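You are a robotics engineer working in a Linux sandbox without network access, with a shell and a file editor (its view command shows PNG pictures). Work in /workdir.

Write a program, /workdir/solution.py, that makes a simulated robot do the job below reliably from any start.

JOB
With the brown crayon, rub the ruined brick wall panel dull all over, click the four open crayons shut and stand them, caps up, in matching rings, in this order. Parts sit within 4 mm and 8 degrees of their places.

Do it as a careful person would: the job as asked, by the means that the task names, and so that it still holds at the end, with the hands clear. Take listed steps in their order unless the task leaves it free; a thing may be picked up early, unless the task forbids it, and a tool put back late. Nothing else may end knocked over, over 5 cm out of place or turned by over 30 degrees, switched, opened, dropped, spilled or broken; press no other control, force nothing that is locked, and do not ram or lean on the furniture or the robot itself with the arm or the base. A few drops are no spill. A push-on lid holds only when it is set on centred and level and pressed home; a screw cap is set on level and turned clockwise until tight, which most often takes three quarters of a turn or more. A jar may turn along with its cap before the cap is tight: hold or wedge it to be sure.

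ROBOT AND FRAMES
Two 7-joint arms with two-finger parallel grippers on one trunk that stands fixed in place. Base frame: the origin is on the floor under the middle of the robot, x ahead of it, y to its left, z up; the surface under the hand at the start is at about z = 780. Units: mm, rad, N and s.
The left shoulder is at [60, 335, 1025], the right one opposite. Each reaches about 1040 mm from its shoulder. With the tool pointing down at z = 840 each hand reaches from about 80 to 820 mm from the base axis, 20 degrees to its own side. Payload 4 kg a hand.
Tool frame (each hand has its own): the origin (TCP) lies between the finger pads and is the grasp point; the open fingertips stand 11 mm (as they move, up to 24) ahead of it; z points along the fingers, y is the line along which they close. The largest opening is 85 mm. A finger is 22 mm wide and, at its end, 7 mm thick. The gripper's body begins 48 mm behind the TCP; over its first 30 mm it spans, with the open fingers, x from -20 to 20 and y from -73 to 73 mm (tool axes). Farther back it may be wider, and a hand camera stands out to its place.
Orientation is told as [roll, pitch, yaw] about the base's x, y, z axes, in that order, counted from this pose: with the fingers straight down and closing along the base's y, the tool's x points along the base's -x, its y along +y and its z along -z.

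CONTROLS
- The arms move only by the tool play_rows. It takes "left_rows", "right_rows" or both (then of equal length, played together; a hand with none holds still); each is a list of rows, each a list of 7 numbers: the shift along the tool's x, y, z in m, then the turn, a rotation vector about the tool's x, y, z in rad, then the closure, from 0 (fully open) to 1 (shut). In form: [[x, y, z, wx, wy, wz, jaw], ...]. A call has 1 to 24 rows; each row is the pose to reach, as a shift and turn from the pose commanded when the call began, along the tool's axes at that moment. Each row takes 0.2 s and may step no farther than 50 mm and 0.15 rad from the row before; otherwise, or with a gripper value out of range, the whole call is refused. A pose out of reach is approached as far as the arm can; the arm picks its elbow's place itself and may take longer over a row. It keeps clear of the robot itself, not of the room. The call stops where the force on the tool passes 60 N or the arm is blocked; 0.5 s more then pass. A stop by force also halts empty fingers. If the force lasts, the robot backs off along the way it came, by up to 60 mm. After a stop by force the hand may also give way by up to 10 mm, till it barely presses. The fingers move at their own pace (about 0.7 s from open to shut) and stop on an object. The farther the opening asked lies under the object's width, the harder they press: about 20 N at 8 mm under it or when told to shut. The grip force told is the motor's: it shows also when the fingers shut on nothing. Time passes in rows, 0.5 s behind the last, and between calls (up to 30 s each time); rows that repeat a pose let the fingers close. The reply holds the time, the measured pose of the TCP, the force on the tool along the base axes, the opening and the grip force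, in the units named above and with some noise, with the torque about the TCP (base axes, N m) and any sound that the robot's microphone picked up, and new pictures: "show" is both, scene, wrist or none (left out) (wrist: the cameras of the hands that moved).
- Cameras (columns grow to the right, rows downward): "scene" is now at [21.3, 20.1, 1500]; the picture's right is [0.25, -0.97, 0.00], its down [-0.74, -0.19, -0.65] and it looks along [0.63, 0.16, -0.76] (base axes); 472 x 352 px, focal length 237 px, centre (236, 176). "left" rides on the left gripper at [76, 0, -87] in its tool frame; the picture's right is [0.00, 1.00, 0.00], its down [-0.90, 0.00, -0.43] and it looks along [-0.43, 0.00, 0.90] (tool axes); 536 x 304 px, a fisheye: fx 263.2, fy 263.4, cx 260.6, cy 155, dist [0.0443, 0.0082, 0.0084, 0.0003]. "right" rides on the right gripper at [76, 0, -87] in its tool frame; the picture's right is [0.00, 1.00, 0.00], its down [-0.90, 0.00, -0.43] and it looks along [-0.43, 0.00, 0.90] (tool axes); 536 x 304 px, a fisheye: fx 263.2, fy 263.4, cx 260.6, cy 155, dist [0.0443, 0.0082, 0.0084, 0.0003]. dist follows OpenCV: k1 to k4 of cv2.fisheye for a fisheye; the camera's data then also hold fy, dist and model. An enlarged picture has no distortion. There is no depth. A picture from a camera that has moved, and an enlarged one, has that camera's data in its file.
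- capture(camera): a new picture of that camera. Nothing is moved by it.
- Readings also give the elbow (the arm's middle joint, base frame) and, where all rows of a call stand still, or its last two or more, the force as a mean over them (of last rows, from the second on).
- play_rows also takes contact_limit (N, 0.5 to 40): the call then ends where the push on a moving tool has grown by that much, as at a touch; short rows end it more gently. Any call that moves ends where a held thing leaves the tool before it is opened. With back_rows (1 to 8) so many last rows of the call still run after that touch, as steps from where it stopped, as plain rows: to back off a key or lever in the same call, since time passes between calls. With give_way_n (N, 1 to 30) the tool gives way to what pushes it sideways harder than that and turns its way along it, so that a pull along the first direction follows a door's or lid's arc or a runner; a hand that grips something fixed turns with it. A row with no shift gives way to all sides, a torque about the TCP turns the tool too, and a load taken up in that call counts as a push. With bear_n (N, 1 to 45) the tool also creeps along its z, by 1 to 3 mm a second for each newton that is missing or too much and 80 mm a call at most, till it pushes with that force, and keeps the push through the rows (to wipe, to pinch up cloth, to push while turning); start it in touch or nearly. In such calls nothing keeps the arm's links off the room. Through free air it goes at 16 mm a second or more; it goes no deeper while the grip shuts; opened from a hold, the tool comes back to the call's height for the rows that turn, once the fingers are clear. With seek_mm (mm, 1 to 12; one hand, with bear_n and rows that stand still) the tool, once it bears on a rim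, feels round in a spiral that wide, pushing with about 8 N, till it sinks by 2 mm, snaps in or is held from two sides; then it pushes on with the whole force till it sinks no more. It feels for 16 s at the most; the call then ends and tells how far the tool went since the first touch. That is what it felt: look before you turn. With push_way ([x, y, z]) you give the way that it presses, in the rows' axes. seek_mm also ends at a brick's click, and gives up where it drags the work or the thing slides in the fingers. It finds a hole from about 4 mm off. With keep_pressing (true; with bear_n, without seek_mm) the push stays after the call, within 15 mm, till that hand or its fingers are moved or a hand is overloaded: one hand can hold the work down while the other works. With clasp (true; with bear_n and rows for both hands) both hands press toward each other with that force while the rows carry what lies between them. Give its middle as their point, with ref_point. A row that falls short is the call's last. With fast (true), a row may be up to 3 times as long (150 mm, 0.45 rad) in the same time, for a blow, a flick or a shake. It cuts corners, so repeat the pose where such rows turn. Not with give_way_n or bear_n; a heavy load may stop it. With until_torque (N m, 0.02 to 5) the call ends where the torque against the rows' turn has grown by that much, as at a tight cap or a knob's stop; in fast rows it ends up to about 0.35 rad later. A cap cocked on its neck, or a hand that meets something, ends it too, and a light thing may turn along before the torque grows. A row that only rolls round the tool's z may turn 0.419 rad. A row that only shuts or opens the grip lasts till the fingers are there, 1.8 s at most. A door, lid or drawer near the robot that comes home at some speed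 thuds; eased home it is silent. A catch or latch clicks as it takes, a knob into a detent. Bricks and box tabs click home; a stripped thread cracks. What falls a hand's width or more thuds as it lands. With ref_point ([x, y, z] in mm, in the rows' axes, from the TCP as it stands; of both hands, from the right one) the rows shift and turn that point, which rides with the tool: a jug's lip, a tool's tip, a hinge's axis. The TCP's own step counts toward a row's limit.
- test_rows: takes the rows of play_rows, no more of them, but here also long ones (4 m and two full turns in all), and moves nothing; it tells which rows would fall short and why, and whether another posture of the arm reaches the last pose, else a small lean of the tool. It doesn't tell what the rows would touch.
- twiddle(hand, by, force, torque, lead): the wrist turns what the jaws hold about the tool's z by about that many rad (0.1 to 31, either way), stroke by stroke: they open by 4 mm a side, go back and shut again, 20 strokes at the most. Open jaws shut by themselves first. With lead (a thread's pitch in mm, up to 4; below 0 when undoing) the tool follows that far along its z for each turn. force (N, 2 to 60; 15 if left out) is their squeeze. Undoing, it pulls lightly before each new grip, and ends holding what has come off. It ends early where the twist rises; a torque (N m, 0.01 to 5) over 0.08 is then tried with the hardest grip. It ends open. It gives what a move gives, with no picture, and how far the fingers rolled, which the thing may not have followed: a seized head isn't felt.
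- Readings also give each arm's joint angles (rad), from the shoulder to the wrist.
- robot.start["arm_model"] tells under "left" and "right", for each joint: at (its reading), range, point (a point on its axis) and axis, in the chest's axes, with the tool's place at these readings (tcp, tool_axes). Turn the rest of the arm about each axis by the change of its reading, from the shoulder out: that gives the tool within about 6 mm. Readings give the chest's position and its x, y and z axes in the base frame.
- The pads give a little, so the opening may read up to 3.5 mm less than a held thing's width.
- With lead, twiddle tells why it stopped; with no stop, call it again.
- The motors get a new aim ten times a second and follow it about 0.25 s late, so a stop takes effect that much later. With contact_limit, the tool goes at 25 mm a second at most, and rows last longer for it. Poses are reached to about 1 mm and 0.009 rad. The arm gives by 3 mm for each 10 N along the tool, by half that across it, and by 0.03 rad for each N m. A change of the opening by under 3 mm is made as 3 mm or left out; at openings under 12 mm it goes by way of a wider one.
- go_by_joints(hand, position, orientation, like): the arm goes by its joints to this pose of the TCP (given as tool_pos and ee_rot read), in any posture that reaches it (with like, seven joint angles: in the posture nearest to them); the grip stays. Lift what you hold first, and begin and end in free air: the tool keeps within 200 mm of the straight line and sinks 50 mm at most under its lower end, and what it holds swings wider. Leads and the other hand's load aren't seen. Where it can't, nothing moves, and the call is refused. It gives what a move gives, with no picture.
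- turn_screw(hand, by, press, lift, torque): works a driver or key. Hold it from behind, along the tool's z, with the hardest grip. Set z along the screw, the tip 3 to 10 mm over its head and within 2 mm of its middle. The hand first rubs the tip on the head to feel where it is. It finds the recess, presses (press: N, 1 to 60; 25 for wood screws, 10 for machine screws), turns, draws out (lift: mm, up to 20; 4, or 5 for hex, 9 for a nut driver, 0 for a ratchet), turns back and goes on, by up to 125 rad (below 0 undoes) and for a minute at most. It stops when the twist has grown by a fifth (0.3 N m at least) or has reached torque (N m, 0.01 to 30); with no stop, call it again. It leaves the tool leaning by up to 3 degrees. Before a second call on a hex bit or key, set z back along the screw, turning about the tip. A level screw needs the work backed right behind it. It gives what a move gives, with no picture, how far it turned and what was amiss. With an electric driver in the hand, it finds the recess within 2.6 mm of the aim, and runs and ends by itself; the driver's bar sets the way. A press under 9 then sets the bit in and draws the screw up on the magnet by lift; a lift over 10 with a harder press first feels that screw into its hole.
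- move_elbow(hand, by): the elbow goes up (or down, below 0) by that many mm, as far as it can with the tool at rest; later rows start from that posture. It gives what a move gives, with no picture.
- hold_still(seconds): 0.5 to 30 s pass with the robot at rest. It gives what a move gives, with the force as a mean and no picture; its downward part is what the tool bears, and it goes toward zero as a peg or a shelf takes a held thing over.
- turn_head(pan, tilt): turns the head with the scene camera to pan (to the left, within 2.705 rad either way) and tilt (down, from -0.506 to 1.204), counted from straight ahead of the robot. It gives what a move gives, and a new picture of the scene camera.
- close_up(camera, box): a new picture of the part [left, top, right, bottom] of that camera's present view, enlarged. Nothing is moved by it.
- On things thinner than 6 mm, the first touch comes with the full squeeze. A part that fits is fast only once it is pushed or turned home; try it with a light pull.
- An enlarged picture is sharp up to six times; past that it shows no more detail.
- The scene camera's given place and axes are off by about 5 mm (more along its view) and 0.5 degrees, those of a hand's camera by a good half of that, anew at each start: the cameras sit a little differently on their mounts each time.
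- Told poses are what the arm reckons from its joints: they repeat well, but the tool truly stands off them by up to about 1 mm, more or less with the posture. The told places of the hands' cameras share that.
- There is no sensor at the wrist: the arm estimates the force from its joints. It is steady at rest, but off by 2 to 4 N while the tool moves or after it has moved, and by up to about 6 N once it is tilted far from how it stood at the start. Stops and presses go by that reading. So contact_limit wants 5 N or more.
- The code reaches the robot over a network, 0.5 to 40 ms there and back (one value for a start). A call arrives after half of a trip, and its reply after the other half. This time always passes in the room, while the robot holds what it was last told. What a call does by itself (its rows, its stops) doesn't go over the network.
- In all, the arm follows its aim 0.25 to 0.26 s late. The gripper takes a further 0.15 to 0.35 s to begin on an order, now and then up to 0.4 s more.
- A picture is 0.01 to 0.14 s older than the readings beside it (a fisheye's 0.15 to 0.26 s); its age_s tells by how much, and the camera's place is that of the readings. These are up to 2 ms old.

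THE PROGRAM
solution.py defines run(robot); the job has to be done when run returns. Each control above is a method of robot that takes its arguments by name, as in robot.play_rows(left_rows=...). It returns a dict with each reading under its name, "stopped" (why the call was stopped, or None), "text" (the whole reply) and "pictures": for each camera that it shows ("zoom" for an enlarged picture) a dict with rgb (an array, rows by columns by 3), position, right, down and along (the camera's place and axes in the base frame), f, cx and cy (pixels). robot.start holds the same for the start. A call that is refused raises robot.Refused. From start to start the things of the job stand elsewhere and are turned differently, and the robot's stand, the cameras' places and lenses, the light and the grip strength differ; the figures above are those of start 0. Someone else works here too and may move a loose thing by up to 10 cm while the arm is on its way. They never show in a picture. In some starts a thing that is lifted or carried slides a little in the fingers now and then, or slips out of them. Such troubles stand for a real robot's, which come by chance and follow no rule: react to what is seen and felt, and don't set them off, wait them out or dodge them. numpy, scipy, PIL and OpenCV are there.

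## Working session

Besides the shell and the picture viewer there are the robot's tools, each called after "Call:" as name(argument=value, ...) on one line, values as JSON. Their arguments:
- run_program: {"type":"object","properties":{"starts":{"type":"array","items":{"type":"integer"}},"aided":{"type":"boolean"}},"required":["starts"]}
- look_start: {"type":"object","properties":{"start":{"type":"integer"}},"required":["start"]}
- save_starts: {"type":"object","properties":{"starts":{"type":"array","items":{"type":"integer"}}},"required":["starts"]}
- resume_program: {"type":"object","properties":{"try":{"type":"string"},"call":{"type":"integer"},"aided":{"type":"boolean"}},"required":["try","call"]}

Start 0 reads:
clock: 0.0
left_tool_pos: [409.8, 208.1, 1137.7]
left_ee_rot: [0.0, 0.0, 0.0]
left_ft_force: [0.0, 0.0, 0.0]
left_moment: [0.0, 0.0, 0.0]
left_finger_gap: 85.2
left_gripper_force: 0.0
left_joint angles: [-0.077, 0.164, -0.501, 1.407, 0.079, 1.592, 2.726]
left_elbow: [125.1, 341.0, 1440.0]
right_tool_pos: [432.5, -155.9, 1107.7]
right_ee_rot: [0.0, 0.0, 0.0]
right_ft_force: [0.0, 0.0, 0.0]
right_moment: [0.0, 0.0, 0.0]
right_finger_gap: 85.2
right_gripper_force: 0.2
right_joint angles: [-0.056, 0.302, -0.689, 1.374, 0.19, 1.534, 2.522]
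right_elbow: [180.1, -344.1, 1428.1]
chest position: [0.1, 0.0, 1024.7]
chest axes: [[1.0, -0.0002, 0.0], [0.0002, 1.0, 0.0], [0.0, 0.0, 1.0]]
head pan, tilt: [0.255, 0.862]
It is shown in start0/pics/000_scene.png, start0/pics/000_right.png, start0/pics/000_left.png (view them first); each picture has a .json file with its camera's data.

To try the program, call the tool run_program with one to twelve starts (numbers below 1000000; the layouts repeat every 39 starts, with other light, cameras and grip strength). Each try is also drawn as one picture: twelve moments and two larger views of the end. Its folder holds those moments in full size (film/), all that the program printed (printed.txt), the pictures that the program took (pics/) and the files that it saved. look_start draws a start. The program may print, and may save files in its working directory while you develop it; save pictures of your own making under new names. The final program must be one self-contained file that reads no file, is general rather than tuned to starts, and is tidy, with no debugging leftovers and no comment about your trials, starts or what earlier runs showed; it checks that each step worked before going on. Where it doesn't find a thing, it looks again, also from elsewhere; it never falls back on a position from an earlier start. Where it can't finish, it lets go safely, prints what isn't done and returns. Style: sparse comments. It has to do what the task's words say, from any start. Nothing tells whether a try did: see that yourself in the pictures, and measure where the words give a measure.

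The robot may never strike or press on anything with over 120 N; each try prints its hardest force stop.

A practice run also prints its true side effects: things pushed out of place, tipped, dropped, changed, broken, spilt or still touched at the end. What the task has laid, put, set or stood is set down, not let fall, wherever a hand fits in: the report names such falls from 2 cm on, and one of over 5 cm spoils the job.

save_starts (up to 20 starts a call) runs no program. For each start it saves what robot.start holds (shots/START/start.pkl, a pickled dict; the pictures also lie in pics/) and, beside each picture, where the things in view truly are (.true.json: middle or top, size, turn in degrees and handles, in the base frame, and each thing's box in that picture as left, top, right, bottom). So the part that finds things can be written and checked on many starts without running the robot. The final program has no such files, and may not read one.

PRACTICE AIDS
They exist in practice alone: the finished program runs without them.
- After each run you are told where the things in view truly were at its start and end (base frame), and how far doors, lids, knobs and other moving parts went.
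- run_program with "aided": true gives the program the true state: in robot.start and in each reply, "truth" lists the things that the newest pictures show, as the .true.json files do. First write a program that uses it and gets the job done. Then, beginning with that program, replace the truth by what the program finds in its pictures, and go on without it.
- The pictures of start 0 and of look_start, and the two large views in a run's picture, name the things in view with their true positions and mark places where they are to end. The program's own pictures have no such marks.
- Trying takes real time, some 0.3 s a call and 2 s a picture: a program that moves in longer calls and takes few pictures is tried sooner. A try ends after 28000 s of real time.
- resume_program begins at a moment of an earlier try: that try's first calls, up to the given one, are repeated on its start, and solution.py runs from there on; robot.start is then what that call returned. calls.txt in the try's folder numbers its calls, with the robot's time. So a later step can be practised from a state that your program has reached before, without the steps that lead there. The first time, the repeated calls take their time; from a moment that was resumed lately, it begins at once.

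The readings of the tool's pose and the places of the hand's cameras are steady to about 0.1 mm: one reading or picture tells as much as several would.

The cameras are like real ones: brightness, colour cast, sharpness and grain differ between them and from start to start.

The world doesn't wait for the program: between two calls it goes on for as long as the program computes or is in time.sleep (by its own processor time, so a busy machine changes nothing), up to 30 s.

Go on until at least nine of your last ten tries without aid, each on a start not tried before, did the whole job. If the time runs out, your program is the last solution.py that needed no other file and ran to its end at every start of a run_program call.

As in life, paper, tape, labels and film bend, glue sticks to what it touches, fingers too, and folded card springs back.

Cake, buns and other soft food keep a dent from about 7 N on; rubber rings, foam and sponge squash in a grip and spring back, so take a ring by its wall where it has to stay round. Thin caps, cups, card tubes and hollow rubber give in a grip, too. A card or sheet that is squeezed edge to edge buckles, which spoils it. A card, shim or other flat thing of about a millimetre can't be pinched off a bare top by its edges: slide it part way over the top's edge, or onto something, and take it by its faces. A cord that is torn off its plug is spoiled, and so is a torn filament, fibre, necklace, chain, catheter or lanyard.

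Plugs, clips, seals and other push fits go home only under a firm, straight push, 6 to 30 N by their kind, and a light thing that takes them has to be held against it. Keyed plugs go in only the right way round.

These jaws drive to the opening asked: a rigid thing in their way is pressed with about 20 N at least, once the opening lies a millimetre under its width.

```bash
cd /workdir; ls -laR . | head -50; cat start0/pics/*.json
```

```text
.:
total 16
drwxr-xr-x  4 agent agent 4096 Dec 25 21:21 .
drwxr-xr-x 22 root  root  4096 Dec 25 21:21 ..
drwxr-xr-x  2 agent agent 4096 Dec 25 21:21 pics
drwxr-xr-x  3 agent agent 4096 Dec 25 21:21 start0

./pics:
total 8
drwxr-xr-x 2 agent agent 4096 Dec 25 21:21 .
drwxr-xr-x 4 agent agent 4096 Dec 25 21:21 ..

./start0:
total 12
drwxr-xr-x 3 agent agent 4096 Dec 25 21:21 .
drwxr-xr-x 4 agent agent 4096 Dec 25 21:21 ..
drwxr-xr-x 2 agent agent 4096 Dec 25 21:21 pics

./start0/pics:
total 788
drwxr-xr-x 2 agent agent   4096 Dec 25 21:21 .
drwxr-xr-x 3 agent agent   4096 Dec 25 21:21 ..
-rw-r--r-- 1 agent agent    267 Jan  1  1970 000_left.json
-rw-r--r-- 1 agent agent 266705 Jan  1  1970 000_left.png
-rw-r--r-- 1 agent agent    270 Jan  1  1970 000_right.json
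-rw-r--r-- 1 agent agent 243212 Jan  1  1970 000_right.png
-rw-r--r-- 1 agent agent    194 Jan  1  1970 000_scene.json
-rw-r--r-- 1 agent agent 269511 Jan  1  1970 000_scene.png
{"position": [333.8, 208.3, 1224.9], "right": [0.001, 1.0, 0.0007], "down": [0.9025, -0.0012, 0.4307], "along": [0.4307, 0.0002, -0.9025], "f": 263.2, "cx": 260.6, "cy": 155.0, "fy": 263.4, "dist": [0.0443, 0.0082, 0.0084, 0.0003], "model": "fisheye", "age_s": 0.252}{"position": [355.9, -155.8, 1195.2], "right": [0.0008, 1.0, 0.0002], "down": [0.9022, -0.0009, 0.4312], "along": [0.4312, -0.0001, -0.9022], "f": 263.2, "cx": 260.6, "cy": 155.0, "fy": 263.4, "dist": [0.0443, 0.0082, 0.0084, 0.0003], "model": "fisheye", "age_s": 0.189}{"position": [21.3, 20.1, 1500.0], "right": [0.2513, -0.9679, 0.0], "down": [-0.7353, -0.1909, -0.6503], "along": [0.6294, 0.1634, -0.7597], "f": 236.8, "cx": 236.0, "cy": 176.0, "age_s": 0.047}
```

View /workdir/start0/pics/000_scene.png

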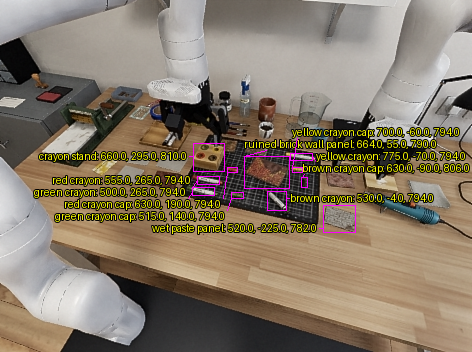

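View /workdir/start0/pics/000_right.png

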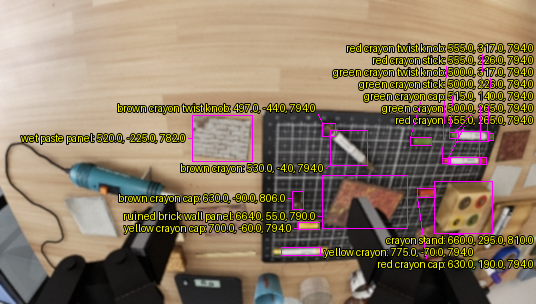

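View /workdir/start0/pics/000_left.png

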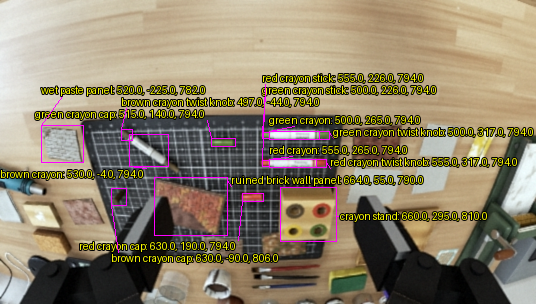

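Call:
save_starts(starts=[0,1,2,3,4,5,6,7,8,9,10,11,12,13,14,15,16,17,18,19])

```text
shots/0: start.pkl, pics/000_scene.true.json, pics/000_right.true.json, pics/000_left.true.json
shots/1: start.pkl, pics/000_scene.true.json, pics/000_right.true.json, pics/000_left.true.json
shots/2: start.pkl, pics/000_scene.true.json, pics/000_right.true.json, pics/000_left.true.json
shots/3: start.pkl, pics/000_scene.true.json, pics/000_right.true.json, pics/000_left.true.json
shots/4: start.pkl, pics/000_scene.true.json, pics/000_right.true.json, pics/000_left.true.json
shots/5: start.pkl, pics/000_scene.true.json, pics/000_right.true.json, pics/000_left.true.json
shots/6: start.pkl, pics/000_scene.true.json, pics/000_right.true.json, pics/000_left.true.json
shots/7: start.pkl, pics/000_scene.true.json, pics/000_right.true.json, pics/000_left.true.json
shots/8: start.pkl, pics/000_scene.true.json, pics/000_right.true.json, pics/000_left.true.json
shots/9: start.pkl, pics/000_scene.true.json, pics/000_right.true.json, pics/000_left.true.json
shots/10: start.pkl, pics/000_scene.true.json, pics/000_right.true.json, pics/000_left.true.json
shots/11: start.pkl, pics/000_scene.true.json, pics/000_right.true.json, pics/000_left.true.json
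shots/12: start.pkl, pics/000_scene.true.json, pics/000_right.true.json, pics/000_left.true.json
shots/13: start.pkl, pics/000_scene.true.json, pics/000_right.true.json, pics/000_left.true.json
shots/14: start.pkl, pics/000_scene.true.json, pics/000_right.true.json, pics/000_left.true.json
shots/15: start.pkl, pics/000_scene.true.json, pics/000_right.true.json, pics/000_left.true.json
shots/16: start.pkl, pics/000_scene.true.json, pics/000_right.true.json, pics/000_left.true.json
shots/17: start.pkl, pics/000_scene.true.json, pics/000_right.true.json, pics/000_left.true.json
shots/18: start.pkl, pics/000_scene.true.json, pics/000_right.true.json, pics/000_left.true.json
shots/19: start.pkl, pics/000_scene.true.json, pics/000_right.true.json, pics/000_left.true.json
```

```bash
cd /workdir; nproc; free -g; python3 -c "import numpy, scipy, cv2, PIL, sys; print(sys.version, numpy.__version__, scipy.__version__, cv2.__version__, PIL.__version__)"; pip list 2>/dev/null | head -50
```

```text
2
               total        used        free      shared  buff/cache   available
Mem:               3           0           3           0           0           3
Swap:              0           0           0
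3.13.15 (main, Aug  5 2026, 12:25:43) [GCC 15.3.0] 2.3.5 1.16.1 4.12.0 12.3.0
```

Call:
save_starts(starts=[20,21,22,23,24,25,26,27,28,29,30,31,32,33,34,35,36,37,38,39])

```text
shots/20: start.pkl, pics/000_scene.true.json, pics/000_right.true.json, pics/000_left.true.json
shots/21: start.pkl, pics/000_scene.true.json, pics/000_right.true.json, pics/000_left.true.json
shots/22: start.pkl, pics/000_scene.true.json, pics/000_right.true.json, pics/000_left.true.json
shots/23: start.pkl, pics/000_scene.true.json, pics/000_right.true.json, pics/000_left.true.json
shots/24: start.pkl, pics/000_scene.true.json, pics/000_right.true.json, pics/000_left.true.json
shots/25: start.pkl, pics/000_scene.true.json, pics/000_right.true.json, pics/000_left.true.json
shots/26: start.pkl, pics/000_scene.true.json, pics/000_right.true.json, pics/000_left.true.json
shots/27: start.pkl, pics/000_scene.true.json, pics/000_right.true.json, pics/000_left.true.json
shots/28: start.pkl, pics/000_scene.true.json, pics/000_right.true.json, pics/000_left.true.json
shots/29: start.pkl, pics/000_scene.true.json, pics/000_right.true.json, pics/000_left.true.json
shots/30: start.pkl, pics/000_scene.true.json, pics/000_right.true.json, pics/000_left.true.json
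shots/31: start.pkl, pics/000_scene.true.json, pics/000_right.true.json, pics/000_left.true.json
shots/32: start.pkl, pics/000_scene.true.json, pics/000_right.true.json, pics/000_left.true.json
shots/33: start.pkl, pics/000_scene.true.json, pics/000_right.true.json, pics/000_left.true.json
shots/34: start.pkl, pics/000_scene.true.json, pics/000_right.true.json, pics/000_left.true.json
shots/35: start.pkl, pics/000_scene.true.json, pics/000_right.true.json, pics/000_left.true.json
shots/36: start.pkl, pics/000_scene.true.json, pics/000_right.true.json, pics/000_left.true.json
shots/37: start.pkl, pics/000_scene.true.json, pics/000_right.true.json, pics/000_left.true.json
shots/38: start.pkl, pics/000_scene.true.json, pics/000_right.true.json, pics/000_left.true.json
shots/39: start.pkl, pics/000_scene.true.json, pics/000_right.true.json, pics/000_left.true.json
```

```bash
cd /workdir; ls -R shots/0; python3 -c "
import json
for c in ['scene','right','left']:
    d=json.load(open(f'shots/0/pics/000_{c}.true.json'))
    print(c)
    if isinstance(d,list):
        for x in d: print('  ',x)
    else: print(d)
"; python3 -c "
import pickle
d=pickle.load(open('shots/0/start.pkl','rb'))
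for k,v in d.items():
    if k=='pictures':
        for c,p in v.items(): print(c,{a:(b if a!='rgb' else b.shape) for a,b in p.items()})
    else: print(k,':',v)
"
```

```text
shots/0:
pics
start.pkl

shots/0/pics:
000_left.json
000_left.png
000_left.true.json
000_right.json
000_right.png
000_right.true.json
000_scene.json
000_scene.png
000_scene.true.json
scene
{'time_s': 0.0, 'things': [{'name': 'brown crayon', 'centre': [530.0, -4.0, 794.0], 'size': [14.0, 14.0, 85.0], 'yaw': -128.0, 'tilt': 90, 'foot_top_z': [786.0, 801.0], 'box': [267, 191, 286, 210]}, {'name': 'ruined brick wall panel', 'centre': [664.0, 55.0, 790.0], 'size': [146.0, 110.0, 6.0], 'yaw': -104.0, 'tilt': 0, 'foot_top_z': [786.0, 793.0], 'box': [244, 156, 289, 188]}, {'name': 'crayon stand', 'centre': [660.0, 295.0, 810.0], 'size': [98.0, 98.0, 48.0], 'yaw': -90.0, 'tilt': 0, 'foot_top_z': [786.0, 834.0], 'box': [193, 143, 224, 171]}, {'name': 'red crayon', 'centre': [555.0, 265.0, 794.0], 'size': [14.0, 14.0, 85.0], 'yaw': 0.0, 'tilt': 90, 'foot_top_z': [786.0, 801.0], 'box': [197, 176, 219, 184]}, {'name': 'green crayon', 'centre': [500.0, 265.0, 794.0], 'size': [14.0, 14.0, 85.0], 'yaw': 0.0, 'tilt': 90, 'foot_top_z': [786.0, 801.0], 'box': [192, 187, 214, 195]}, {'name': 'yellow crayon', 'centre': [775.0, -70.0, 794.0], 'size': [14.0, 14.0, 85.0], 'yaw': 0.0, 'tilt': 90, 'foot_top_z': [786.0, 801.0], 'box': [290, 153, 312, 160]}, {'name': 'red crayon cap', 'centre': [630.0, 190.0, 794.0], 'size': [15.0, 15.0, 40.0], 'yaw': 90.0, 'tilt': 90, 'foot_top_z': [786.0, 801.0], 'box': [227, 167, 237, 172]}, {'name': 'brown crayon cap', 'centre': [630.0, -90.0, 806.0], 'size': [15.0, 15.0, 40.0], 'yaw': -90.0, 'tilt': 0, 'foot_top_z': [786.0, 826.0], 'box': [301, 177, 307, 187]}, {'name': 'green crayon cap',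 'centre': [515.0, 140.0, 794.0], 'size': [15.0, 15.0, 40.0], 'yaw': 90.0, 'tilt': 90, 'foot_top_z': [786.0, 801.0], 'box': [231, 192, 243, 198]}, {'name': 'yellow crayon cap', 'centre': [700.0, -60.0, 794.0], 'size': [15.0, 15.0, 40.0], 'yaw': 90.0, 'tilt': 90, 'foot_top_z': [786.0, 801.0], 'box': [292, 167, 302, 172]}, {'name': 'brown crayon twist knob', 'centre': [497.0, -44.0, 794.0], 'handles': [[497.0, -44.0, 794.0]], 'moves': 'turns', 'axis': [0.63, 0.78, 0.0], 'pivot': [491.0, -51.0, 794.0], 'now': 1260.0, 'shut_open': [0.0, 1260.0]}, {'name': 'wet paste panel', 'centre': [520.0, -225.0, 782.0], 'size': [100.0, 75.0, 4.0], 'yaw': -96.0, 'tilt': 0, 'foot_top_z': [780.0, 784.0], 'box': [323, 205, 355, 232]}, {'name': 'green crayon stick', 'centre': [500.0, 226.0, 794.0], 'moves': 'slides', 'axis': [0.0, -1.0, 0.0], 'now': 14.0, 'shut_open': [0.0, 28.0]}, {'name': 'green crayon twist knob', 'centre': [500.0, 317.0, 794.0], 'handles': [[500.0, 317.0, 794.0]], 'moves': 'turns', 'axis': [0.0, -1.0, 0.0], 'pivot': [500.0, 326.0, 794.0], 'now': 630.0, 'shut_open': [0.0, 1260.0]}, {'name': 'red crayon stick', 'centre': [555.0, 226.0, 794.0], 'moves': 'slides', 'axis': [0.0, -1.0, 0.0], 'now': 14.0, 'shut_open': [0.0, 28.0]}, {'name': 'red crayon twist knob', 'centre': [555.0, 317.0, 794.0], 'handles': [[555.0, 317.0, 794.0]], 'moves': 'turns', 'axis': [0.0, -1.0, 0.0], 'pivot': [555.0, 326.0, 794.0], 'now': 630.0, 'shut_open': [0.0, 1260.0]}]}
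right
{'time_s': 0.0, 'things': [{'name': 'brown crayon', 'centre': [530.0, -4.0, 794.0], 'size': [14.0, 14.0, 85.0], 'yaw': -128.0, 'tilt': 90, 'foot_top_z': [786.0, 801.0], 'box': [330, 130, 367, 165]}, {'name': 'ruined brick wall panel', 'centre': [664.0, 55.0, 790.0], 'size': [146.0, 110.0, 6.0], 'yaw': -104.0, 'tilt': 0, 'foot_top_z': [786.0, 793.0], 'box': [322, 175, 407, 228]}, {'name': 'crayon stand', 'centre': [660.0, 295.0, 810.0], 'size': [98.0, 98.0, 48.0], 'yaw': -90.0, 'tilt': 0, 'foot_top_z': [786.0, 834.0], 'box': [434, 181, 492, 233]}, {'name': 'red crayon', 'centre': [555.0, 265.0, 794.0], 'size': [14.0, 14.0, 85.0], 'yaw': 0.0, 'tilt': 90, 'foot_top_z': [786.0, 801.0], 'box': [448, 157, 480, 164]}, {'name': 'green crayon', 'centre': [500.0, 265.0, 794.0], 'size': [14.0, 14.0, 85.0], 'yaw': 0.0, 'tilt': 90, 'foot_top_z': [786.0, 801.0], 'box': [455, 131, 488, 141]}, {'name': 'yellow crayon', 'centre': [775.0, -70.0, 794.0], 'size': [14.0, 14.0, 85.0], 'yaw': 0.0, 'tilt': 90, 'foot_top_z': [786.0, 801.0], 'box': [281, 247, 320, 255]}, {'name': 'red crayon cap', 'centre': [630.0, 190.0, 794.0], 'size': [15.0, 15.0, 40.0], 'yaw': 90.0, 'tilt': 90, 'foot_top_z': [786.0, 801.0], 'box': [417, 188, 435, 197]}, {'name': 'brown crayon cap', 'centre': [630.0, -90.0, 806.0], 'size': [15.0, 15.0, 40.0], 'yaw': -90.0, 'tilt': 0, 'foot_top_z': [786.0, 826.0], 'box': [292, 191, 303, 209]}, {'name': 'green crayon cap', 'centre': [515.0, 140.0, 794.0], 'size': [15.0, 15.0, 40.0], 'yaw': 90.0, 'tilt': 90, 'foot_top_z': [786.0, 801.0], 'box': [410, 137, 431, 145]}, {'name': 'yellow crayon cap', 'centre': [700.0, -60.0, 794.0], 'size': [15.0, 15.0, 40.0], 'yaw': 90.0, 'tilt': 90, 'foot_top_z': [786.0, 801.0], 'box': [298, 222, 319, 229]}, {'name': 'brown crayon twist knob',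 'centre': [497.0, -44.0, 794.0], 'handles': [[497.0, -44.0, 794.0]], 'moves': 'turns', 'axis': [0.63, 0.78, 0.0], 'pivot': [491.0, -51.0, 794.0], 'now': 1260.0, 'shut_open': [0.0, 1260.0], 'box': [322, 123, 335, 136]}, {'name': 'wet paste panel', 'centre': [520.0, -225.0, 782.0], 'size': [100.0, 75.0, 4.0], 'yaw': -96.0, 'tilt': 0, 'foot_top_z': [780.0, 784.0], 'box': [192, 115, 252, 161]}, {'name': 'green crayon stick', 'centre': [500.0, 226.0, 794.0], 'moves': 'slides', 'axis': [0.0, -1.0, 0.0], 'now': 14.0, 'shut_open': [0.0, 28.0], 'box': [449, 132, 458, 138]}, {'name': 'green crayon twist knob', 'centre': [500.0, 317.0, 794.0], 'handles': [[500.0, 317.0, 794.0]], 'moves': 'turns', 'axis': [0.0, -1.0, 0.0], 'pivot': [500.0, 326.0, 794.0], 'now': 630.0, 'shut_open': [0.0, 1260.0], 'box': [487, 133, 493, 140]}, {'name': 'red crayon stick', 'centre': [555.0, 226.0, 794.0], 'moves': 'slides', 'axis': [0.0, -1.0, 0.0], 'now': 14.0, 'shut_open': [0.0, 28.0], 'box': [442, 158, 450, 163]}, {'name': 'red crayon twist knob', 'centre': [555.0, 317.0, 794.0], 'handles': [[555.0, 317.0, 794.0]], 'moves': 'turns', 'axis': [0.0, -1.0, 0.0], 'pivot': [555.0, 326.0, 794.0], 'now': 630.0, 'shut_open': [0.0, 1260.0], 'box': [479, 157, 486, 164]}]}
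left
{'time_s': 0.0, 'things': [{'name': 'brown crayon', 'centre': [530.0, -4.0, 794.0], 'size': [14.0, 14.0, 85.0], 'yaw': -128.0, 'tilt': 90, 'foot_top_z': [786.0, 801.0], 'box': [129, 134, 168, 166]}, {'name': 'ruined brick wall panel', 'centre': [664.0, 55.0, 790.0], 'size': [146.0, 110.0, 6.0], 'yaw': -104.0, 'tilt': 0, 'foot_top_z': [786.0, 793.0], 'box': [154, 177, 227, 235]}, {'name': 'crayon stand', 'centre': [660.0, 295.0, 810.0], 'size': [98.0, 98.0, 48.0], 'yaw': -90.0, 'tilt': 0, 'foot_top_z': [786.0, 834.0], 'box': [280, 187, 336, 241]}, {'name': 'red crayon', 'centre': [555.0, 265.0, 794.0], 'size': [14.0, 14.0, 85.0], 'yaw': 0.0, 'tilt': 90, 'foot_top_z': [786.0, 801.0], 'box': [269, 159, 316, 167]}, {'name': 'green crayon', 'centre': [500.0, 265.0, 794.0], 'size': [14.0, 14.0, 85.0], 'yaw': 0.0, 'tilt': 90, 'foot_top_z': [786.0, 801.0], 'box': [269, 131, 319, 139]}, {'name': 'yellow crayon', 'centre': [775.0, -70.0, 794.0], 'size': [14.0, 14.0, 85.0], 'yaw': 0.0, 'tilt': 90, 'foot_top_z': [786.0, 801.0]}, {'name': 'red crayon cap', 'centre': [630.0, 190.0, 794.0], 'size': [15.0, 15.0, 40.0], 'yaw': 90.0, 'tilt': 90, 'foot_top_z': [786.0, 801.0], 'box': [242, 193, 263, 201]}, {'name': 'brown crayon cap', 'centre': [630.0, -90.0, 806.0], 'size': [15.0, 15.0, 40.0], 'yaw': -90.0, 'tilt': 0, 'foot_top_z': [786.0, 826.0], 'box': [111, 188, 126, 205]}, {'name': 'green crayon cap', 'centre': [515.0, 140.0, 794.0], 'size': [15.0, 15.0, 40.0], 'yaw': 90.0, 'tilt': 90, 'foot_top_z': [786.0, 801.0], 'box': [211, 138, 235, 146]}, {'name': 'yellow crayon cap', 'centre': [700.0, -60.0, 794.0], 'size': [15.0, 15.0, 40.0], 'yaw': 90.0, 'tilt': 90, 'foot_top_z': [786.0, 801.0]}, {'name': 'brown crayon twist knob', 'centre': [497.0, -44.0, 794.0], 'handles': [[497.0, -44.0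, 794.0]], 'moves': 'turns', 'axis': [0.63, 0.78, 0.0], 'pivot': [491.0, -51.0, 794.0], 'now': 1260.0, 'shut_open': [0.0, 1260.0], 'box': [121, 129, 132, 140]}, {'name': 'wet paste panel', 'centre': [520.0, -225.0, 782.0], 'size': [100.0, 75.0, 4.0], 'yaw': -96.0, 'tilt': 0, 'foot_top_z': [780.0, 784.0], 'box': [41, 125, 83, 162]}, {'name': 'green crayon stick', 'centre': [500.0, 226.0, 794.0], 'moves': 'slides', 'axis': [0.0, -1.0, 0.0], 'now': 14.0, 'shut_open': [0.0, 28.0], 'box': [262, 132, 269, 138]}, {'name': 'green crayon twist knob', 'centre': [500.0, 317.0, 794.0], 'handles': [[500.0, 317.0, 794.0]], 'moves': 'turns', 'axis': [0.0, -1.0, 0.0], 'pivot': [500.0, 326.0, 794.0], 'now': 630.0, 'shut_open': [0.0, 1260.0], 'box': [319, 131, 329, 139]}, {'name': 'red crayon stick', 'centre': [555.0, 226.0, 794.0], 'moves': 'slides', 'axis': [0.0, -1.0, 0.0], 'now': 14.0, 'shut_open': [0.0, 28.0], 'box': [262, 160, 269, 166]}, {'name': 'red crayon twist knob', 'centre': [555.0, 317.0, 794.0], 'handles': [[555.0, 317.0, 794.0]], 'moves': 'turns', 'axis': [0.0, -1.0, 0.0], 'pivot': [555.0, 326.0, 794.0], 'now': 630.0, 'shut_open': [0.0, 1260.0], 'box': [316, 159, 326, 167]}]}
stopped : None
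text : clock: 0.0
left_tool_pos: [409.8, 208.1, 1137.7]
left_ee_rot: [0.0, 0.0, 0.0]
left_ft_force: [0.0, 0.0, 0.0]
left_moment: [0.0, 0.0, 0.0]
left_finger_gap: 85.2
left_gripper_force: 0.0
left_joint angles: [-0.077, 0.164, -0.501, 1.407, 0.079, 1.592, 2.726]
left_elbow: [125.1, 341.0, 1440.0]
right_tool_pos: [432.5, -155.9, 1107.7]
right_ee_rot: [0.0, 0.0, 0.0]
right_ft_force: [0.0, 0.0, 0.0]
right_moment: [0.0, 0.0, 0.0]
right_finger_gap: 85.2
right_gripper_force: 0.2
right_joint angles: [-0.056, 0.302, -0.689, 1.374, 0.19, 1.534, 2.522]
right_elbow: [180.1, -344.1, 1428.1]
chest position: [0.1, 0.0, 1024.7]
chest axes: [[1.0, -0.0002, 0.0], [0.0002, 1.0, 0.0], [0.0, 0.0, 1.0]]
head pan, tilt: [0.255, 0.862]
clock : 0.0
left_tool_pos : [409.8, 208.1, 1137.7]
left_ee_rot : [0.0, 0.0, 0.0]
left_ft_force : [0.0, 0.0, 0.0]
left_moment : [0.0, 0.0, 0.0]
left_finger_gap : 85.2
left_gripper_force : 0.0
left_joint angles : [-0.077, 0.164, -0.501, 1.407, 0.079, 1.592, 2.726]
left_elbow : [125.1, 341.0, 1440.0]
right_tool_pos : [432.5, -155.9, 1107.7]
right_ee_rot : [0.0, 0.0, 0.0]
right_ft_force : [0.0, 0.0, 0.0]
right_moment : [0.0, 0.0, 0.0]
right_finger_gap : 85.2
right_gripper_force : 0.2
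right_joint angles : [-0.056, 0.302, -0.689, 1.374, 0.19, 1.534, 2.522]
right_elbow : [180.1, -344.1, 1428.1]
chest position : [0.1, 0.0, 1024.7]
chest axes : [[1.0, -0.0002, 0.0], [0.0002, 1.0, 0.0], [0.0, 0.0, 1.0]]
head pan, tilt : [0.255, 0.862]
scene {'position': array([  21.3,   20.1, 1500. ]), 'right': array([ 0.2513, -0.9679,  0.    ]), 'down': array([-0.7353, -0.1909, -0.6503]), 'along': array([ 0.6294,  0.1634, -0.7597]), 'f': 236.8, 'cx': 236.0, 'cy': 176.0, 'age_s': 0.047, 'rgb': (352, 472, 3)}
right {'position': array([ 355.9, -155.8, 1195.2]), 'right': array([8.e-04, 1.e+00, 2.e-04]), 'down': array([ 9.022e-01, -9.000e-04,  4.312e-01]), 'along': array([ 4.312e-01, -1.000e-04, -9.022e-01]), 'f': 263.2, 'cx': 260.6, 'cy': 155.0, 'fy': 263.4, 'dist': array([0.0443, 0.0082, 0.0084, 0.0003]), 'model': 'fisheye', 'age_s': 0.189, 'rgb': (304, 536, 3)}
left {'position': array([ 333.8,  208.3, 1224.9]), 'right': array([1.e-03, 1.e+00, 7.e-04]), 'down': array([ 0.9025, -0.0012,  0.4307]), 'along': array([ 4.307e-01,  2.000e-04, -9.025e-01]), 'f': 263.2, 'cx': 260.6, 'cy': 155.0, 'fy': 263.4, 'dist': array([0.0443, 0.0082, 0.0084, 0.0003]), 'model': 'fisheye', 'age_s': 0.252, 'rgb': (304, 536, 3)}
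arm_model : {'left': {'at': [-0.07749, 0.16441, -0.50073, 1.40639, 0.07854, 1.59104, 2.72603], 'range': [[-3.05433, 3.05433], [-2.19911, 2.19911], [-3.05433, 3.05433], [0.03491, 2.53073], [-3.05433, 3.05433], [-2.04204, 2.04204], [-3.05433, 3.05433]], 'point': [[60.0, 330.0, -128.4], [59.6, 335.4, 0.0], [93.4, 344.4, 207.5], [125.2, 341.2, 415.6], [313.2, 251.2, 420.2], [410.0, 208.3, 422.3], [409.9, 208.2, 254.8]], 'axis': [[0.0, 0.0, -1.0], [-0.0775, 0.997, 0.0], [0.1632, 0.0127, 0.9865], [0.4041, 0.9113, -0.0786], [0.9146, -0.4039, 0.0198], [0.404, 0.9148, 0.0], [-0.0004, 0.0001, -1.0]], 'slides': [False, False, False, False, False, False, False], 'tcp': [409.8, 208.2, 112.8], 'tool_axes': [[-1.0, 0.0003, 0.0004], [0.0003, 1.0, 0.0001], [-0.0004, 0.0001, -1.0]]}, 'right': {'at': [-0.05533, 0.30142, -0.68975, 1.37357, 0.19024, 1.53345, 2.52235], 'range': [[-3.05433, 3.05433], [-2.19911, 2.19911], [-3.05433, 3.05433], [0.03491, 2.53073], [-3.05433, 3.05433], [-2.04204, 2.04204], [-3.05433, 3.05433]], 'point': [[60.0, -330.0, -128.4], [59.7, -335.4, 0.0], [121.7, -345.2, 200.9], [180.5, -343.5, 403.0], [346.5, -217.5, 396.4], [432.6, -155.9, 392.4], [432.5, -155.8, 225.0]], 'axis': [[0.0, 0.0, 1.0], [0.0552, 0.9985, 0.0], [-0.2964, 0.0164, -0.9549], [-0.5641, 0.8038, 0.1889], [-0.8138, -0.5799, 0.0374], [-0.5803, 0.8144, -0.0001], [0.0001, 0.0002, 1.0]], 'slides': [False, False, False, False, False, False, False], 'tcp': [432.5, -155.9, 82.9], 'tool_axes': [[-1.0, 0.0001, 0.0001], [0.0001, 1.0, -0.0002], [-0.0001, -0.0002, -1.0]]}}
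```

```bash
cd /workdir; mkdir -p tools; cat > tools/truth.py <<'E'
import json,sys
def load(s):
    T={}
    for c in ['scene','right','left']:
        d=json.load(open(f'/workdir/shots/{s}/pics/000_{c}.true.json'))
        for t in d['things']: T.setdefault(t['name'],t)
    return T
if __name__=='__main__':
  for s in range(int(sys.argv[1]),int(sys.argv[2])):
    T=load(s)
    print('== start',s)
    for n in sorted(T):
        t=T[n]
        if 'size' in t: print(f"  {n:26s}",t['centre'],t['size'],t['yaw'],t['tilt'],t['foot_top_z'])
        else: print(f"  {n:26s}",t['centre'],t.get('axis'),t.get('now'),t.get('shut_open'))
E
python3 tools/truth.py 1 8
```

```text
== start 1
  brown crayon               [530.0, -54.0, 794.0] [14.0, 14.0, 85.0] -128.0 90 [786.0, 801.0]
  brown crayon cap           [630.0, -140.0, 806.0] [15.0, 15.0, 40.0] -90.0 0 [786.0, 826.0]
  brown crayon stick         [563.0, -12.0, 794.0] [0.63, 0.78, 0.0] 28.0 [0.0, 28.0]
  brown crayon twist knob    [497.0, -94.0, 794.0] [0.63, 0.78, 0.0] 1260.0 [0.0, 1260.0]
  crayon stand               [660.0, 245.0, 810.0] [98.0, 98.0, 48.0] -90.0 0 [786.0, 834.0]
  green crayon               [500.0, 215.0, 794.0] [14.0, 14.0, 85.0] 0.0 90 [786.0, 801.0]
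  green crayon cap           [515.0, 90.0, 794.0] [15.0, 15.0, 40.0] 90.0 90 [786.0, 801.0]
  green crayon stick         [500.0, 176.0, 794.0] [0.0, -1.0, 0.0] 14.0 [0.0, 28.0]
  green crayon twist knob    [500.0, 267.0, 794.0] [0.0, -1.0, 0.0] 630.0 [0.0, 1260.0]
  red crayon                 [555.0, 215.0, 794.0] [14.0, 14.0, 85.0] 0.0 90 [786.0, 801.0]
  red crayon cap             [630.0, 140.0, 794.0] [15.0, 15.0, 40.0] 90.0 90 [786.0, 801.0]
  red crayon stick           [555.0, 176.0, 794.0] [0.0, -1.0, 0.0] 14.0 [0.0, 28.0]
  red crayon twist knob      [555.0, 267.0, 794.0] [0.0, -1.0, 0.0] 630.0 [0.0, 1260.0]
  ruined brick wall panel    [664.0, 5.0, 790.0] [146.0, 110.0, 6.0] -104.0 0 [786.0, 793.0]
  yellow crayon              [775.0, -120.0, 794.0] [14.0, 14.0, 85.0] 0.0 90 [786.0, 801.0]
  yellow crayon cap          [700.0, -110.0, 794.0] [15.0, 15.0, 40.0] 90.0 90 [786.0, 801.0]
== start 2
  brown crayon               [579.0, -204.0, 794.0] [14.0, 14.0, 85.0] -128.0 90 [786.0, 801.0]
  brown crayon cap           [680.0, -290.0, 806.0] [15.0, 15.0, 40.0] -90.0 0 [786.0, 826.0]
  brown crayon twist knob    [547.0, -244.0, 794.0] [0.63, 0.78, 0.0] 1260.0 [0.0, 1260.0]
  crayon stand               [710.0, 95.0, 810.0] [98.0, 98.0, 48.0] -90.0 0 [786.0, 834.0]
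  green crayon               [550.0, 65.0, 794.0] [14.0, 14.0, 85.0] 0.0 90 [786.0, 801.0]
  green crayon cap           [565.0, -60.0, 794.0] [15.0, 15.0, 40.0] 90.0 90 [786.0, 801.0]
  green crayon stick         [550.0, 26.0, 794.0] [0.0, -1.0, 0.0] 14.0 [0.0, 28.0]
  green crayon twist knob    [550.0, 117.0, 794.0] [0.0, -1.0, 0.0] 630.0 [0.0, 1260.0]
  red crayon                 [605.0, 65.0, 794.0] [14.0, 14.0, 85.0] 0.0 90 [786.0, 801.0]
  red crayon cap             [680.0, -10.0, 794.0] [15.0, 15.0, 40.0] 90.0 90 [786.0, 801.0]
  red crayon stick           [605.0, 26.0, 794.0] [0.0, -1.0, 0.0] 14.0 [0.0, 28.0]
  red crayon twist knob      [605.0, 117.0, 794.0] [0.0, -1.0, 0.0] 630.0 [0.0, 1260.0]
  ruined brick wall panel    [713.0, -145.0, 790.0] [146.0, 110.0, 6.0] -104.0 0 [786.0, 793.0]
  wet paste panel            [570.0, -425.0, 782.0] [100.0, 75.0, 4.0] -96.0 0 [780.0, 784.0]
  yellow crayon              [825.0, -270.0, 794.0] [14.0, 14.0, 85.0] 0.0 90 [786.0, 801.0]
  yellow crayon cap          [750.0, -260.0, 794.0] [15.0, 15.0, 40.0] 90.0 90 [786.0, 801.0]
== start 3
  brown crayon               [529.0, -154.0, 794.0] [14.0, 14.0, 85.0] -128.0 90 [786.0, 801.0]
  brown crayon cap           [630.0, -240.0, 806.0] [15.0, 15.0, 40.0] -90.0 0 [786.0, 826.0]
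  brown crayon stick         [563.0, -112.0, 794.0] [0.63, 0.78, 0.0] 28.0 [0.0, 28.0]
  brown crayon twist knob    [497.0, -194.0, 794.0] [0.63, 0.78, 0.0] 1260.0 [0.0, 1260.0]
  crayon stand               [660.0, 145.0, 810.0] [98.0, 98.0, 48.0] -90.0 0 [786.0, 834.0]
  green crayon               [500.0, 115.0, 794.0] [14.0, 14.0, 85.0] 0.0 90 [786.0, 801.0]
  green crayon cap           [515.0, -10.0, 794.0] [15.0, 15.0, 40.0] 90.0 90 [786.0, 801.0]
  green crayon stick         [500.0, 76.0, 794.0] [0.0, -1.0, 0.0] 14.0 [0.0, 28.0]
  green crayon twist knob    [500.0, 167.0, 794.0] [0.0, -1.0, 0.0] 630.0 [0.0, 1260.0]
  powdered panel             [700.0, -380.0, 782.0] [100.0, 75.0, 4.0] -82.0 0 [780.0, 784.0]
  red crayon                 [555.0, 115.0, 794.0] [14.0, 14.0, 85.0] 0.0 90 [786.0, 801.0]
  red crayon cap             [630.0, 40.0, 794.0] [15.0, 15.0, 40.0] 90.0 90 [786.0, 801.0]
  ruined brick wall panel    [663.0, -95.0, 790.0] [146.0, 110.0, 6.0] -104.0 0 [786.0, 793.0]
  wet paste panel            [520.0, -375.0, 782.0] [100.0, 75.0, 4.0] -96.0 0 [780.0, 784.0]
  yellow crayon              [775.0, -220.0, 794.0] [14.0, 14.0, 85.0] 0.0 90 [786.0, 801.0]
  yellow crayon cap          [700.0, -210.0, 794.0] [15.0, 15.0, 40.0] 90.0 90 [786.0, 801.0]
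== start 4
  brown crayon               [529.0, -204.0, 794.0] [14.0, 14.0, 85.0] -128.0 90 [786.0, 801.0]
  brown crayon cap           [630.0, -290.0, 806.0] [15.0, 15.0, 40.0] -90.0 0 [786.0, 826.0]
  brown crayon twist knob    [497.0, -244.0, 794.0] [0.63, 0.78, 0.0] 1260.0 [0.0, 1260.0]
  crayon stand               [660.0, 95.0, 810.0] [98.0, 98.0, 48.0] -90.0 0 [786.0, 834.0]
  green crayon               [500.0, 65.0, 794.0] [14.0, 14.0, 85.0] 0.0 90 [786.0, 801.0]
  green crayon cap           [515.0, -60.0, 794.0] [15.0, 15.0, 40.0] 90.0 90 [786.0, 801.0]
  green crayon stick         [500.0, 26.0, 794.0] [0.0, -1.0, 0.0] 14.0 [0.0, 28.0]
  green crayon twist knob    [500.0, 117.0, 794.0] [0.0, -1.0, 0.0] 630.0 [0.0, 1260.0]
  red crayon                 [555.0, 65.0, 794.0] [14.0, 14.0, 85.0] 0.0 90 [786.0, 801.0]
  red crayon cap             [630.0, -10.0, 794.0] [15.0, 15.0, 40.0] 90.0 90 [786.0, 801.0]
  red crayon stick           [555.0, 26.0, 794.0] [0.0, -1.0, 0.0] 14.0 [0.0, 28.0]
  red crayon twist knob      [555.0, 117.0, 794.0] [0.0, -1.0, 0.0] 630.0 [0.0, 1260.0]
  ruined brick wall panel    [663.0, -145.0, 790.0] [146.0, 110.0, 6.0] -104.0 0 [786.0, 793.0]
  wet paste panel            [520.0, -425.0, 782.0] [100.0, 75.0, 4.0] -96.0 0 [780.0, 784.0]
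  yellow crayon              [775.0, -270.0, 794.0] [14.0, 14.0, 85.0] 0.0 90 [786.0, 801.0]
  yellow crayon cap          [700.0, -260.0, 794.0] [15.0, 15.0, 40.0] 90.0 90 [786.0, 801.0]
== start 5
  brown crayon               [579.0, -154.0, 794.0] [14.0, 14.0, 85.0] -128.0 90 [786.0, 801.0]
  brown crayon cap           [680.0, -240.0, 806.0] [15.0, 15.0, 40.0] -90.0 0 [786.0, 826.0]
  brown crayon stick         [613.0, -112.0, 794.0] [0.63, 0.78, 0.0] 28.0 [0.0, 28.0]
  brown crayon twist knob    [547.0, -194.0, 794.0] [0.63, 0.78, 0.0] 1260.0 [0.0, 1260.0]
  crayon stand               [710.0, 145.0, 810.0] [98.0, 98.0, 48.0] -90.0 0 [786.0, 834.0]
  green crayon               [550.0, 115.0, 794.0] [14.0, 14.0, 85.0] 0.0 90 [786.0, 801.0]
  green crayon cap           [565.0, -10.0, 794.0] [15.0, 15.0, 40.0] 90.0 90 [786.0, 801.0]
  green crayon stick         [550.0, 76.0, 794.0] [0.0, -1.0, 0.0] 14.0 [0.0, 28.0]
  green crayon twist knob    [550.0, 167.0, 794.0] [0.0, -1.0, 0.0] 630.0 [0.0, 1260.0]
  red crayon                 [605.0, 115.0, 794.0] [14.0, 14.0, 85.0] 0.0 90 [786.0, 801.0]
  red crayon cap             [680.0, 40.0, 794.0] [15.0, 15.0, 40.0] 90.0 90 [786.0, 801.0]
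  red crayon stick           [605.0, 76.0, 794.0] [0.0, -1.0, 0.0] 14.0 [0.0, 28.0]
  ruined brick wall panel    [713.0, -95.0, 790.0] [146.0, 110.0, 6.0] -104.0 0 [786.0, 793.0]
  wet paste panel            [570.0, -375.0, 782.0] [100.0, 75.0, 4.0] -96.0 0 [780.0, 784.0]
  yellow crayon              [825.0, -220.0, 794.0] [14.0, 14.0, 85.0] 0.0 90 [786.0, 801.0]
  yellow crayon cap          [750.0, -210.0, 794.0] [15.0, 15.0, 40.0] 90.0 90 [786.0, 801.0]
== start 6
  brown crayon               [579.0, -104.0, 794.0] [14.0, 14.0, 85.0] -128.0 90 [786.0, 801.0]
  brown crayon cap           [680.0, -190.0, 806.0] [15.0, 15.0, 40.0] -90.0 0 [786.0, 826.0]
  brown crayon twist knob    [547.0, -144.0, 794.0] [0.63, 0.78, 0.0] 1260.0 [0.0, 1260.0]
  crayon stand               [710.0, 195.0, 810.0] [98.0, 98.0, 48.0] -90.0 0 [786.0, 834.0]
  glazed brick panel         [575.0, 330.0, 782.0] [100.0, 75.0, 4.0] -85.0 0 [780.0, 784.0]
  green crayon               [550.0, 165.0, 794.0] [14.0, 14.0, 85.0] 0.0 90 [786.0, 801.0]
  green crayon cap           [565.0, 40.0, 794.0] [15.0, 15.0, 40.0] 90.0 90 [786.0, 801.0]
  green crayon stick         [550.0, 126.0, 794.0] [0.0, -1.0, 0.0] 14.0 [0.0, 28.0]
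  green crayon twist knob    [550.0, 217.0, 794.0] [0.0, -1.0, 0.0] 630.0 [0.0, 1260.0]
  red crayon                 [605.0, 165.0, 794.0] [14.0, 14.0, 85.0] 0.0 90 [786.0, 801.0]
  red crayon cap             [680.0, 90.0, 794.0] [15.0, 15.0, 40.0] 90.0 90 [786.0, 801.0]
  red crayon stick           [605.0, 126.0, 794.0] [0.0, -1.0, 0.0] 14.0 [0.0, 28.0]
  red crayon twist knob      [605.0, 217.0, 794.0] [0.0, -1.0, 0.0] 630.0 [0.0, 1260.0]
  ruined brick wall panel    [714.0, -45.0, 790.0] [146.0, 110.0, 6.0] -104.0 0 [786.0, 793.0]
  yellow crayon              [825.0, -170.0, 794.0] [14.0, 14.0, 85.0] 0.0 90 [786.0, 801.0]
  yellow crayon cap          [750.0, -160.0, 794.0] [15.0, 15.0, 40.0] 90.0 90 [786.0, 801.0]
== start 7
  backing board              [620.0, 345.0, 781.0] [110.0, 85.0, 2.0] -94.0 0 [780.0, 782.0]
  brown crayon               [530.0, -103.0, 794.0] [14.0, 14.0, 85.0] -128.0 90 [786.0, 801.0]
  brown crayon cap           [630.0, -190.0, 806.0] [15.0, 15.0, 40.0] -90.0 0 [786.0, 826.0]
  crayon stand               [660.0, 195.0, 810.0] [98.0, 98.0, 48.0] -90.0 0 [786.0, 834.0]
  glazed brick panel         [525.0, 330.0, 782.0] [100.0, 75.0, 4.0] -85.0 0 [780.0, 784.0]
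  green crayon               [500.0, 165.0, 794.0] [14.0, 14.0, 85.0] 0.0 90 [786.0, 801.0]
  green crayon cap           [515.0, 40.0, 794.0] [15.0, 15.0, 40.0] 90.0 90 [786.0, 801.0]
  green crayon stick         [500.0, 126.0, 794.0] [0.0, -1.0, 0.0] 14.0 [0.0, 28.0]
  green crayon twist knob    [500.0, 217.0, 794.0] [0.0, -1.0, 0.0] 630.0 [0.0, 1260.0]
  red crayon                 [555.0, 165.0, 794.0] [14.0, 14.0, 85.0] 0.0 90 [786.0, 801.0]
  red crayon cap             [630.0, 90.0, 794.0] [15.0, 15.0, 40.0] 90.0 90 [786.0, 801.0]
  red crayon stick           [555.0, 126.0, 794.0] [0.0, -1.0, 0.0] 14.0 [0.0, 28.0]
  red crayon twist knob      [555.0, 217.0, 794.0] [0.0, -1.0, 0.0] 630.0 [0.0, 1260.0]
  ruined brick wall panel    [664.0, -45.0, 790.0] [146.0, 110.0, 6.0] -104.0 0 [786.0, 793.0]
  yellow crayon              [775.0, -170.0, 794.0] [14.0, 14.0, 85.0] 0.0 90 [786.0, 801.0]
  yellow crayon cap          [700.0, -160.0, 794.0] [15.0, 15.0, 40.0] 90.0 90 [786.0, 801.0]
```

Call:
look_start(start=1)

```text
clock: 0.0
left_tool_pos: [435.0, 149.2, 1047.2]
left_ee_rot: [0.0, 0.0, 0.0]
left_ft_force: [0.0, 0.0, 0.0]
left_moment: [0.0, 0.0, 0.0]
left_finger_gap: 85.2
left_gripper_force: 0.0
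left_joint angles: [0.045, 0.316, -0.55, 1.527, 0.168, 1.346, 2.532]
left_elbow: [188.0, 330.1, 1426.0]
right_tool_pos: [429.5, -163.4, 1114.0]
right_ee_rot: [0.0, 0.002, 0.0]
right_ft_force: [0.0, 0.0, 0.0]
right_moment: [0.0, 0.0, 0.0]
right_finger_gap: 85.2
right_gripper_force: 0.0
right_joint angles: [-0.01, 0.269, -0.592, 1.374, 0.148, 1.545, 2.574]
right_elbow: [168.1, -338.1, 1431.0]
chest position: [-0.2, 0.0, 1024.7]
chest axes: [[1.0, -0.0002, 0.0], [0.0002, 1.0, 0.0], [0.0, 0.0, 1.0]]
head pan, tilt: [0.051, 0.866]
pictures: runs/003_start1/pics/000_scene.png, runs/003_start1/pics/000_right.png, runs/003_start1/pics/000_left.png
```

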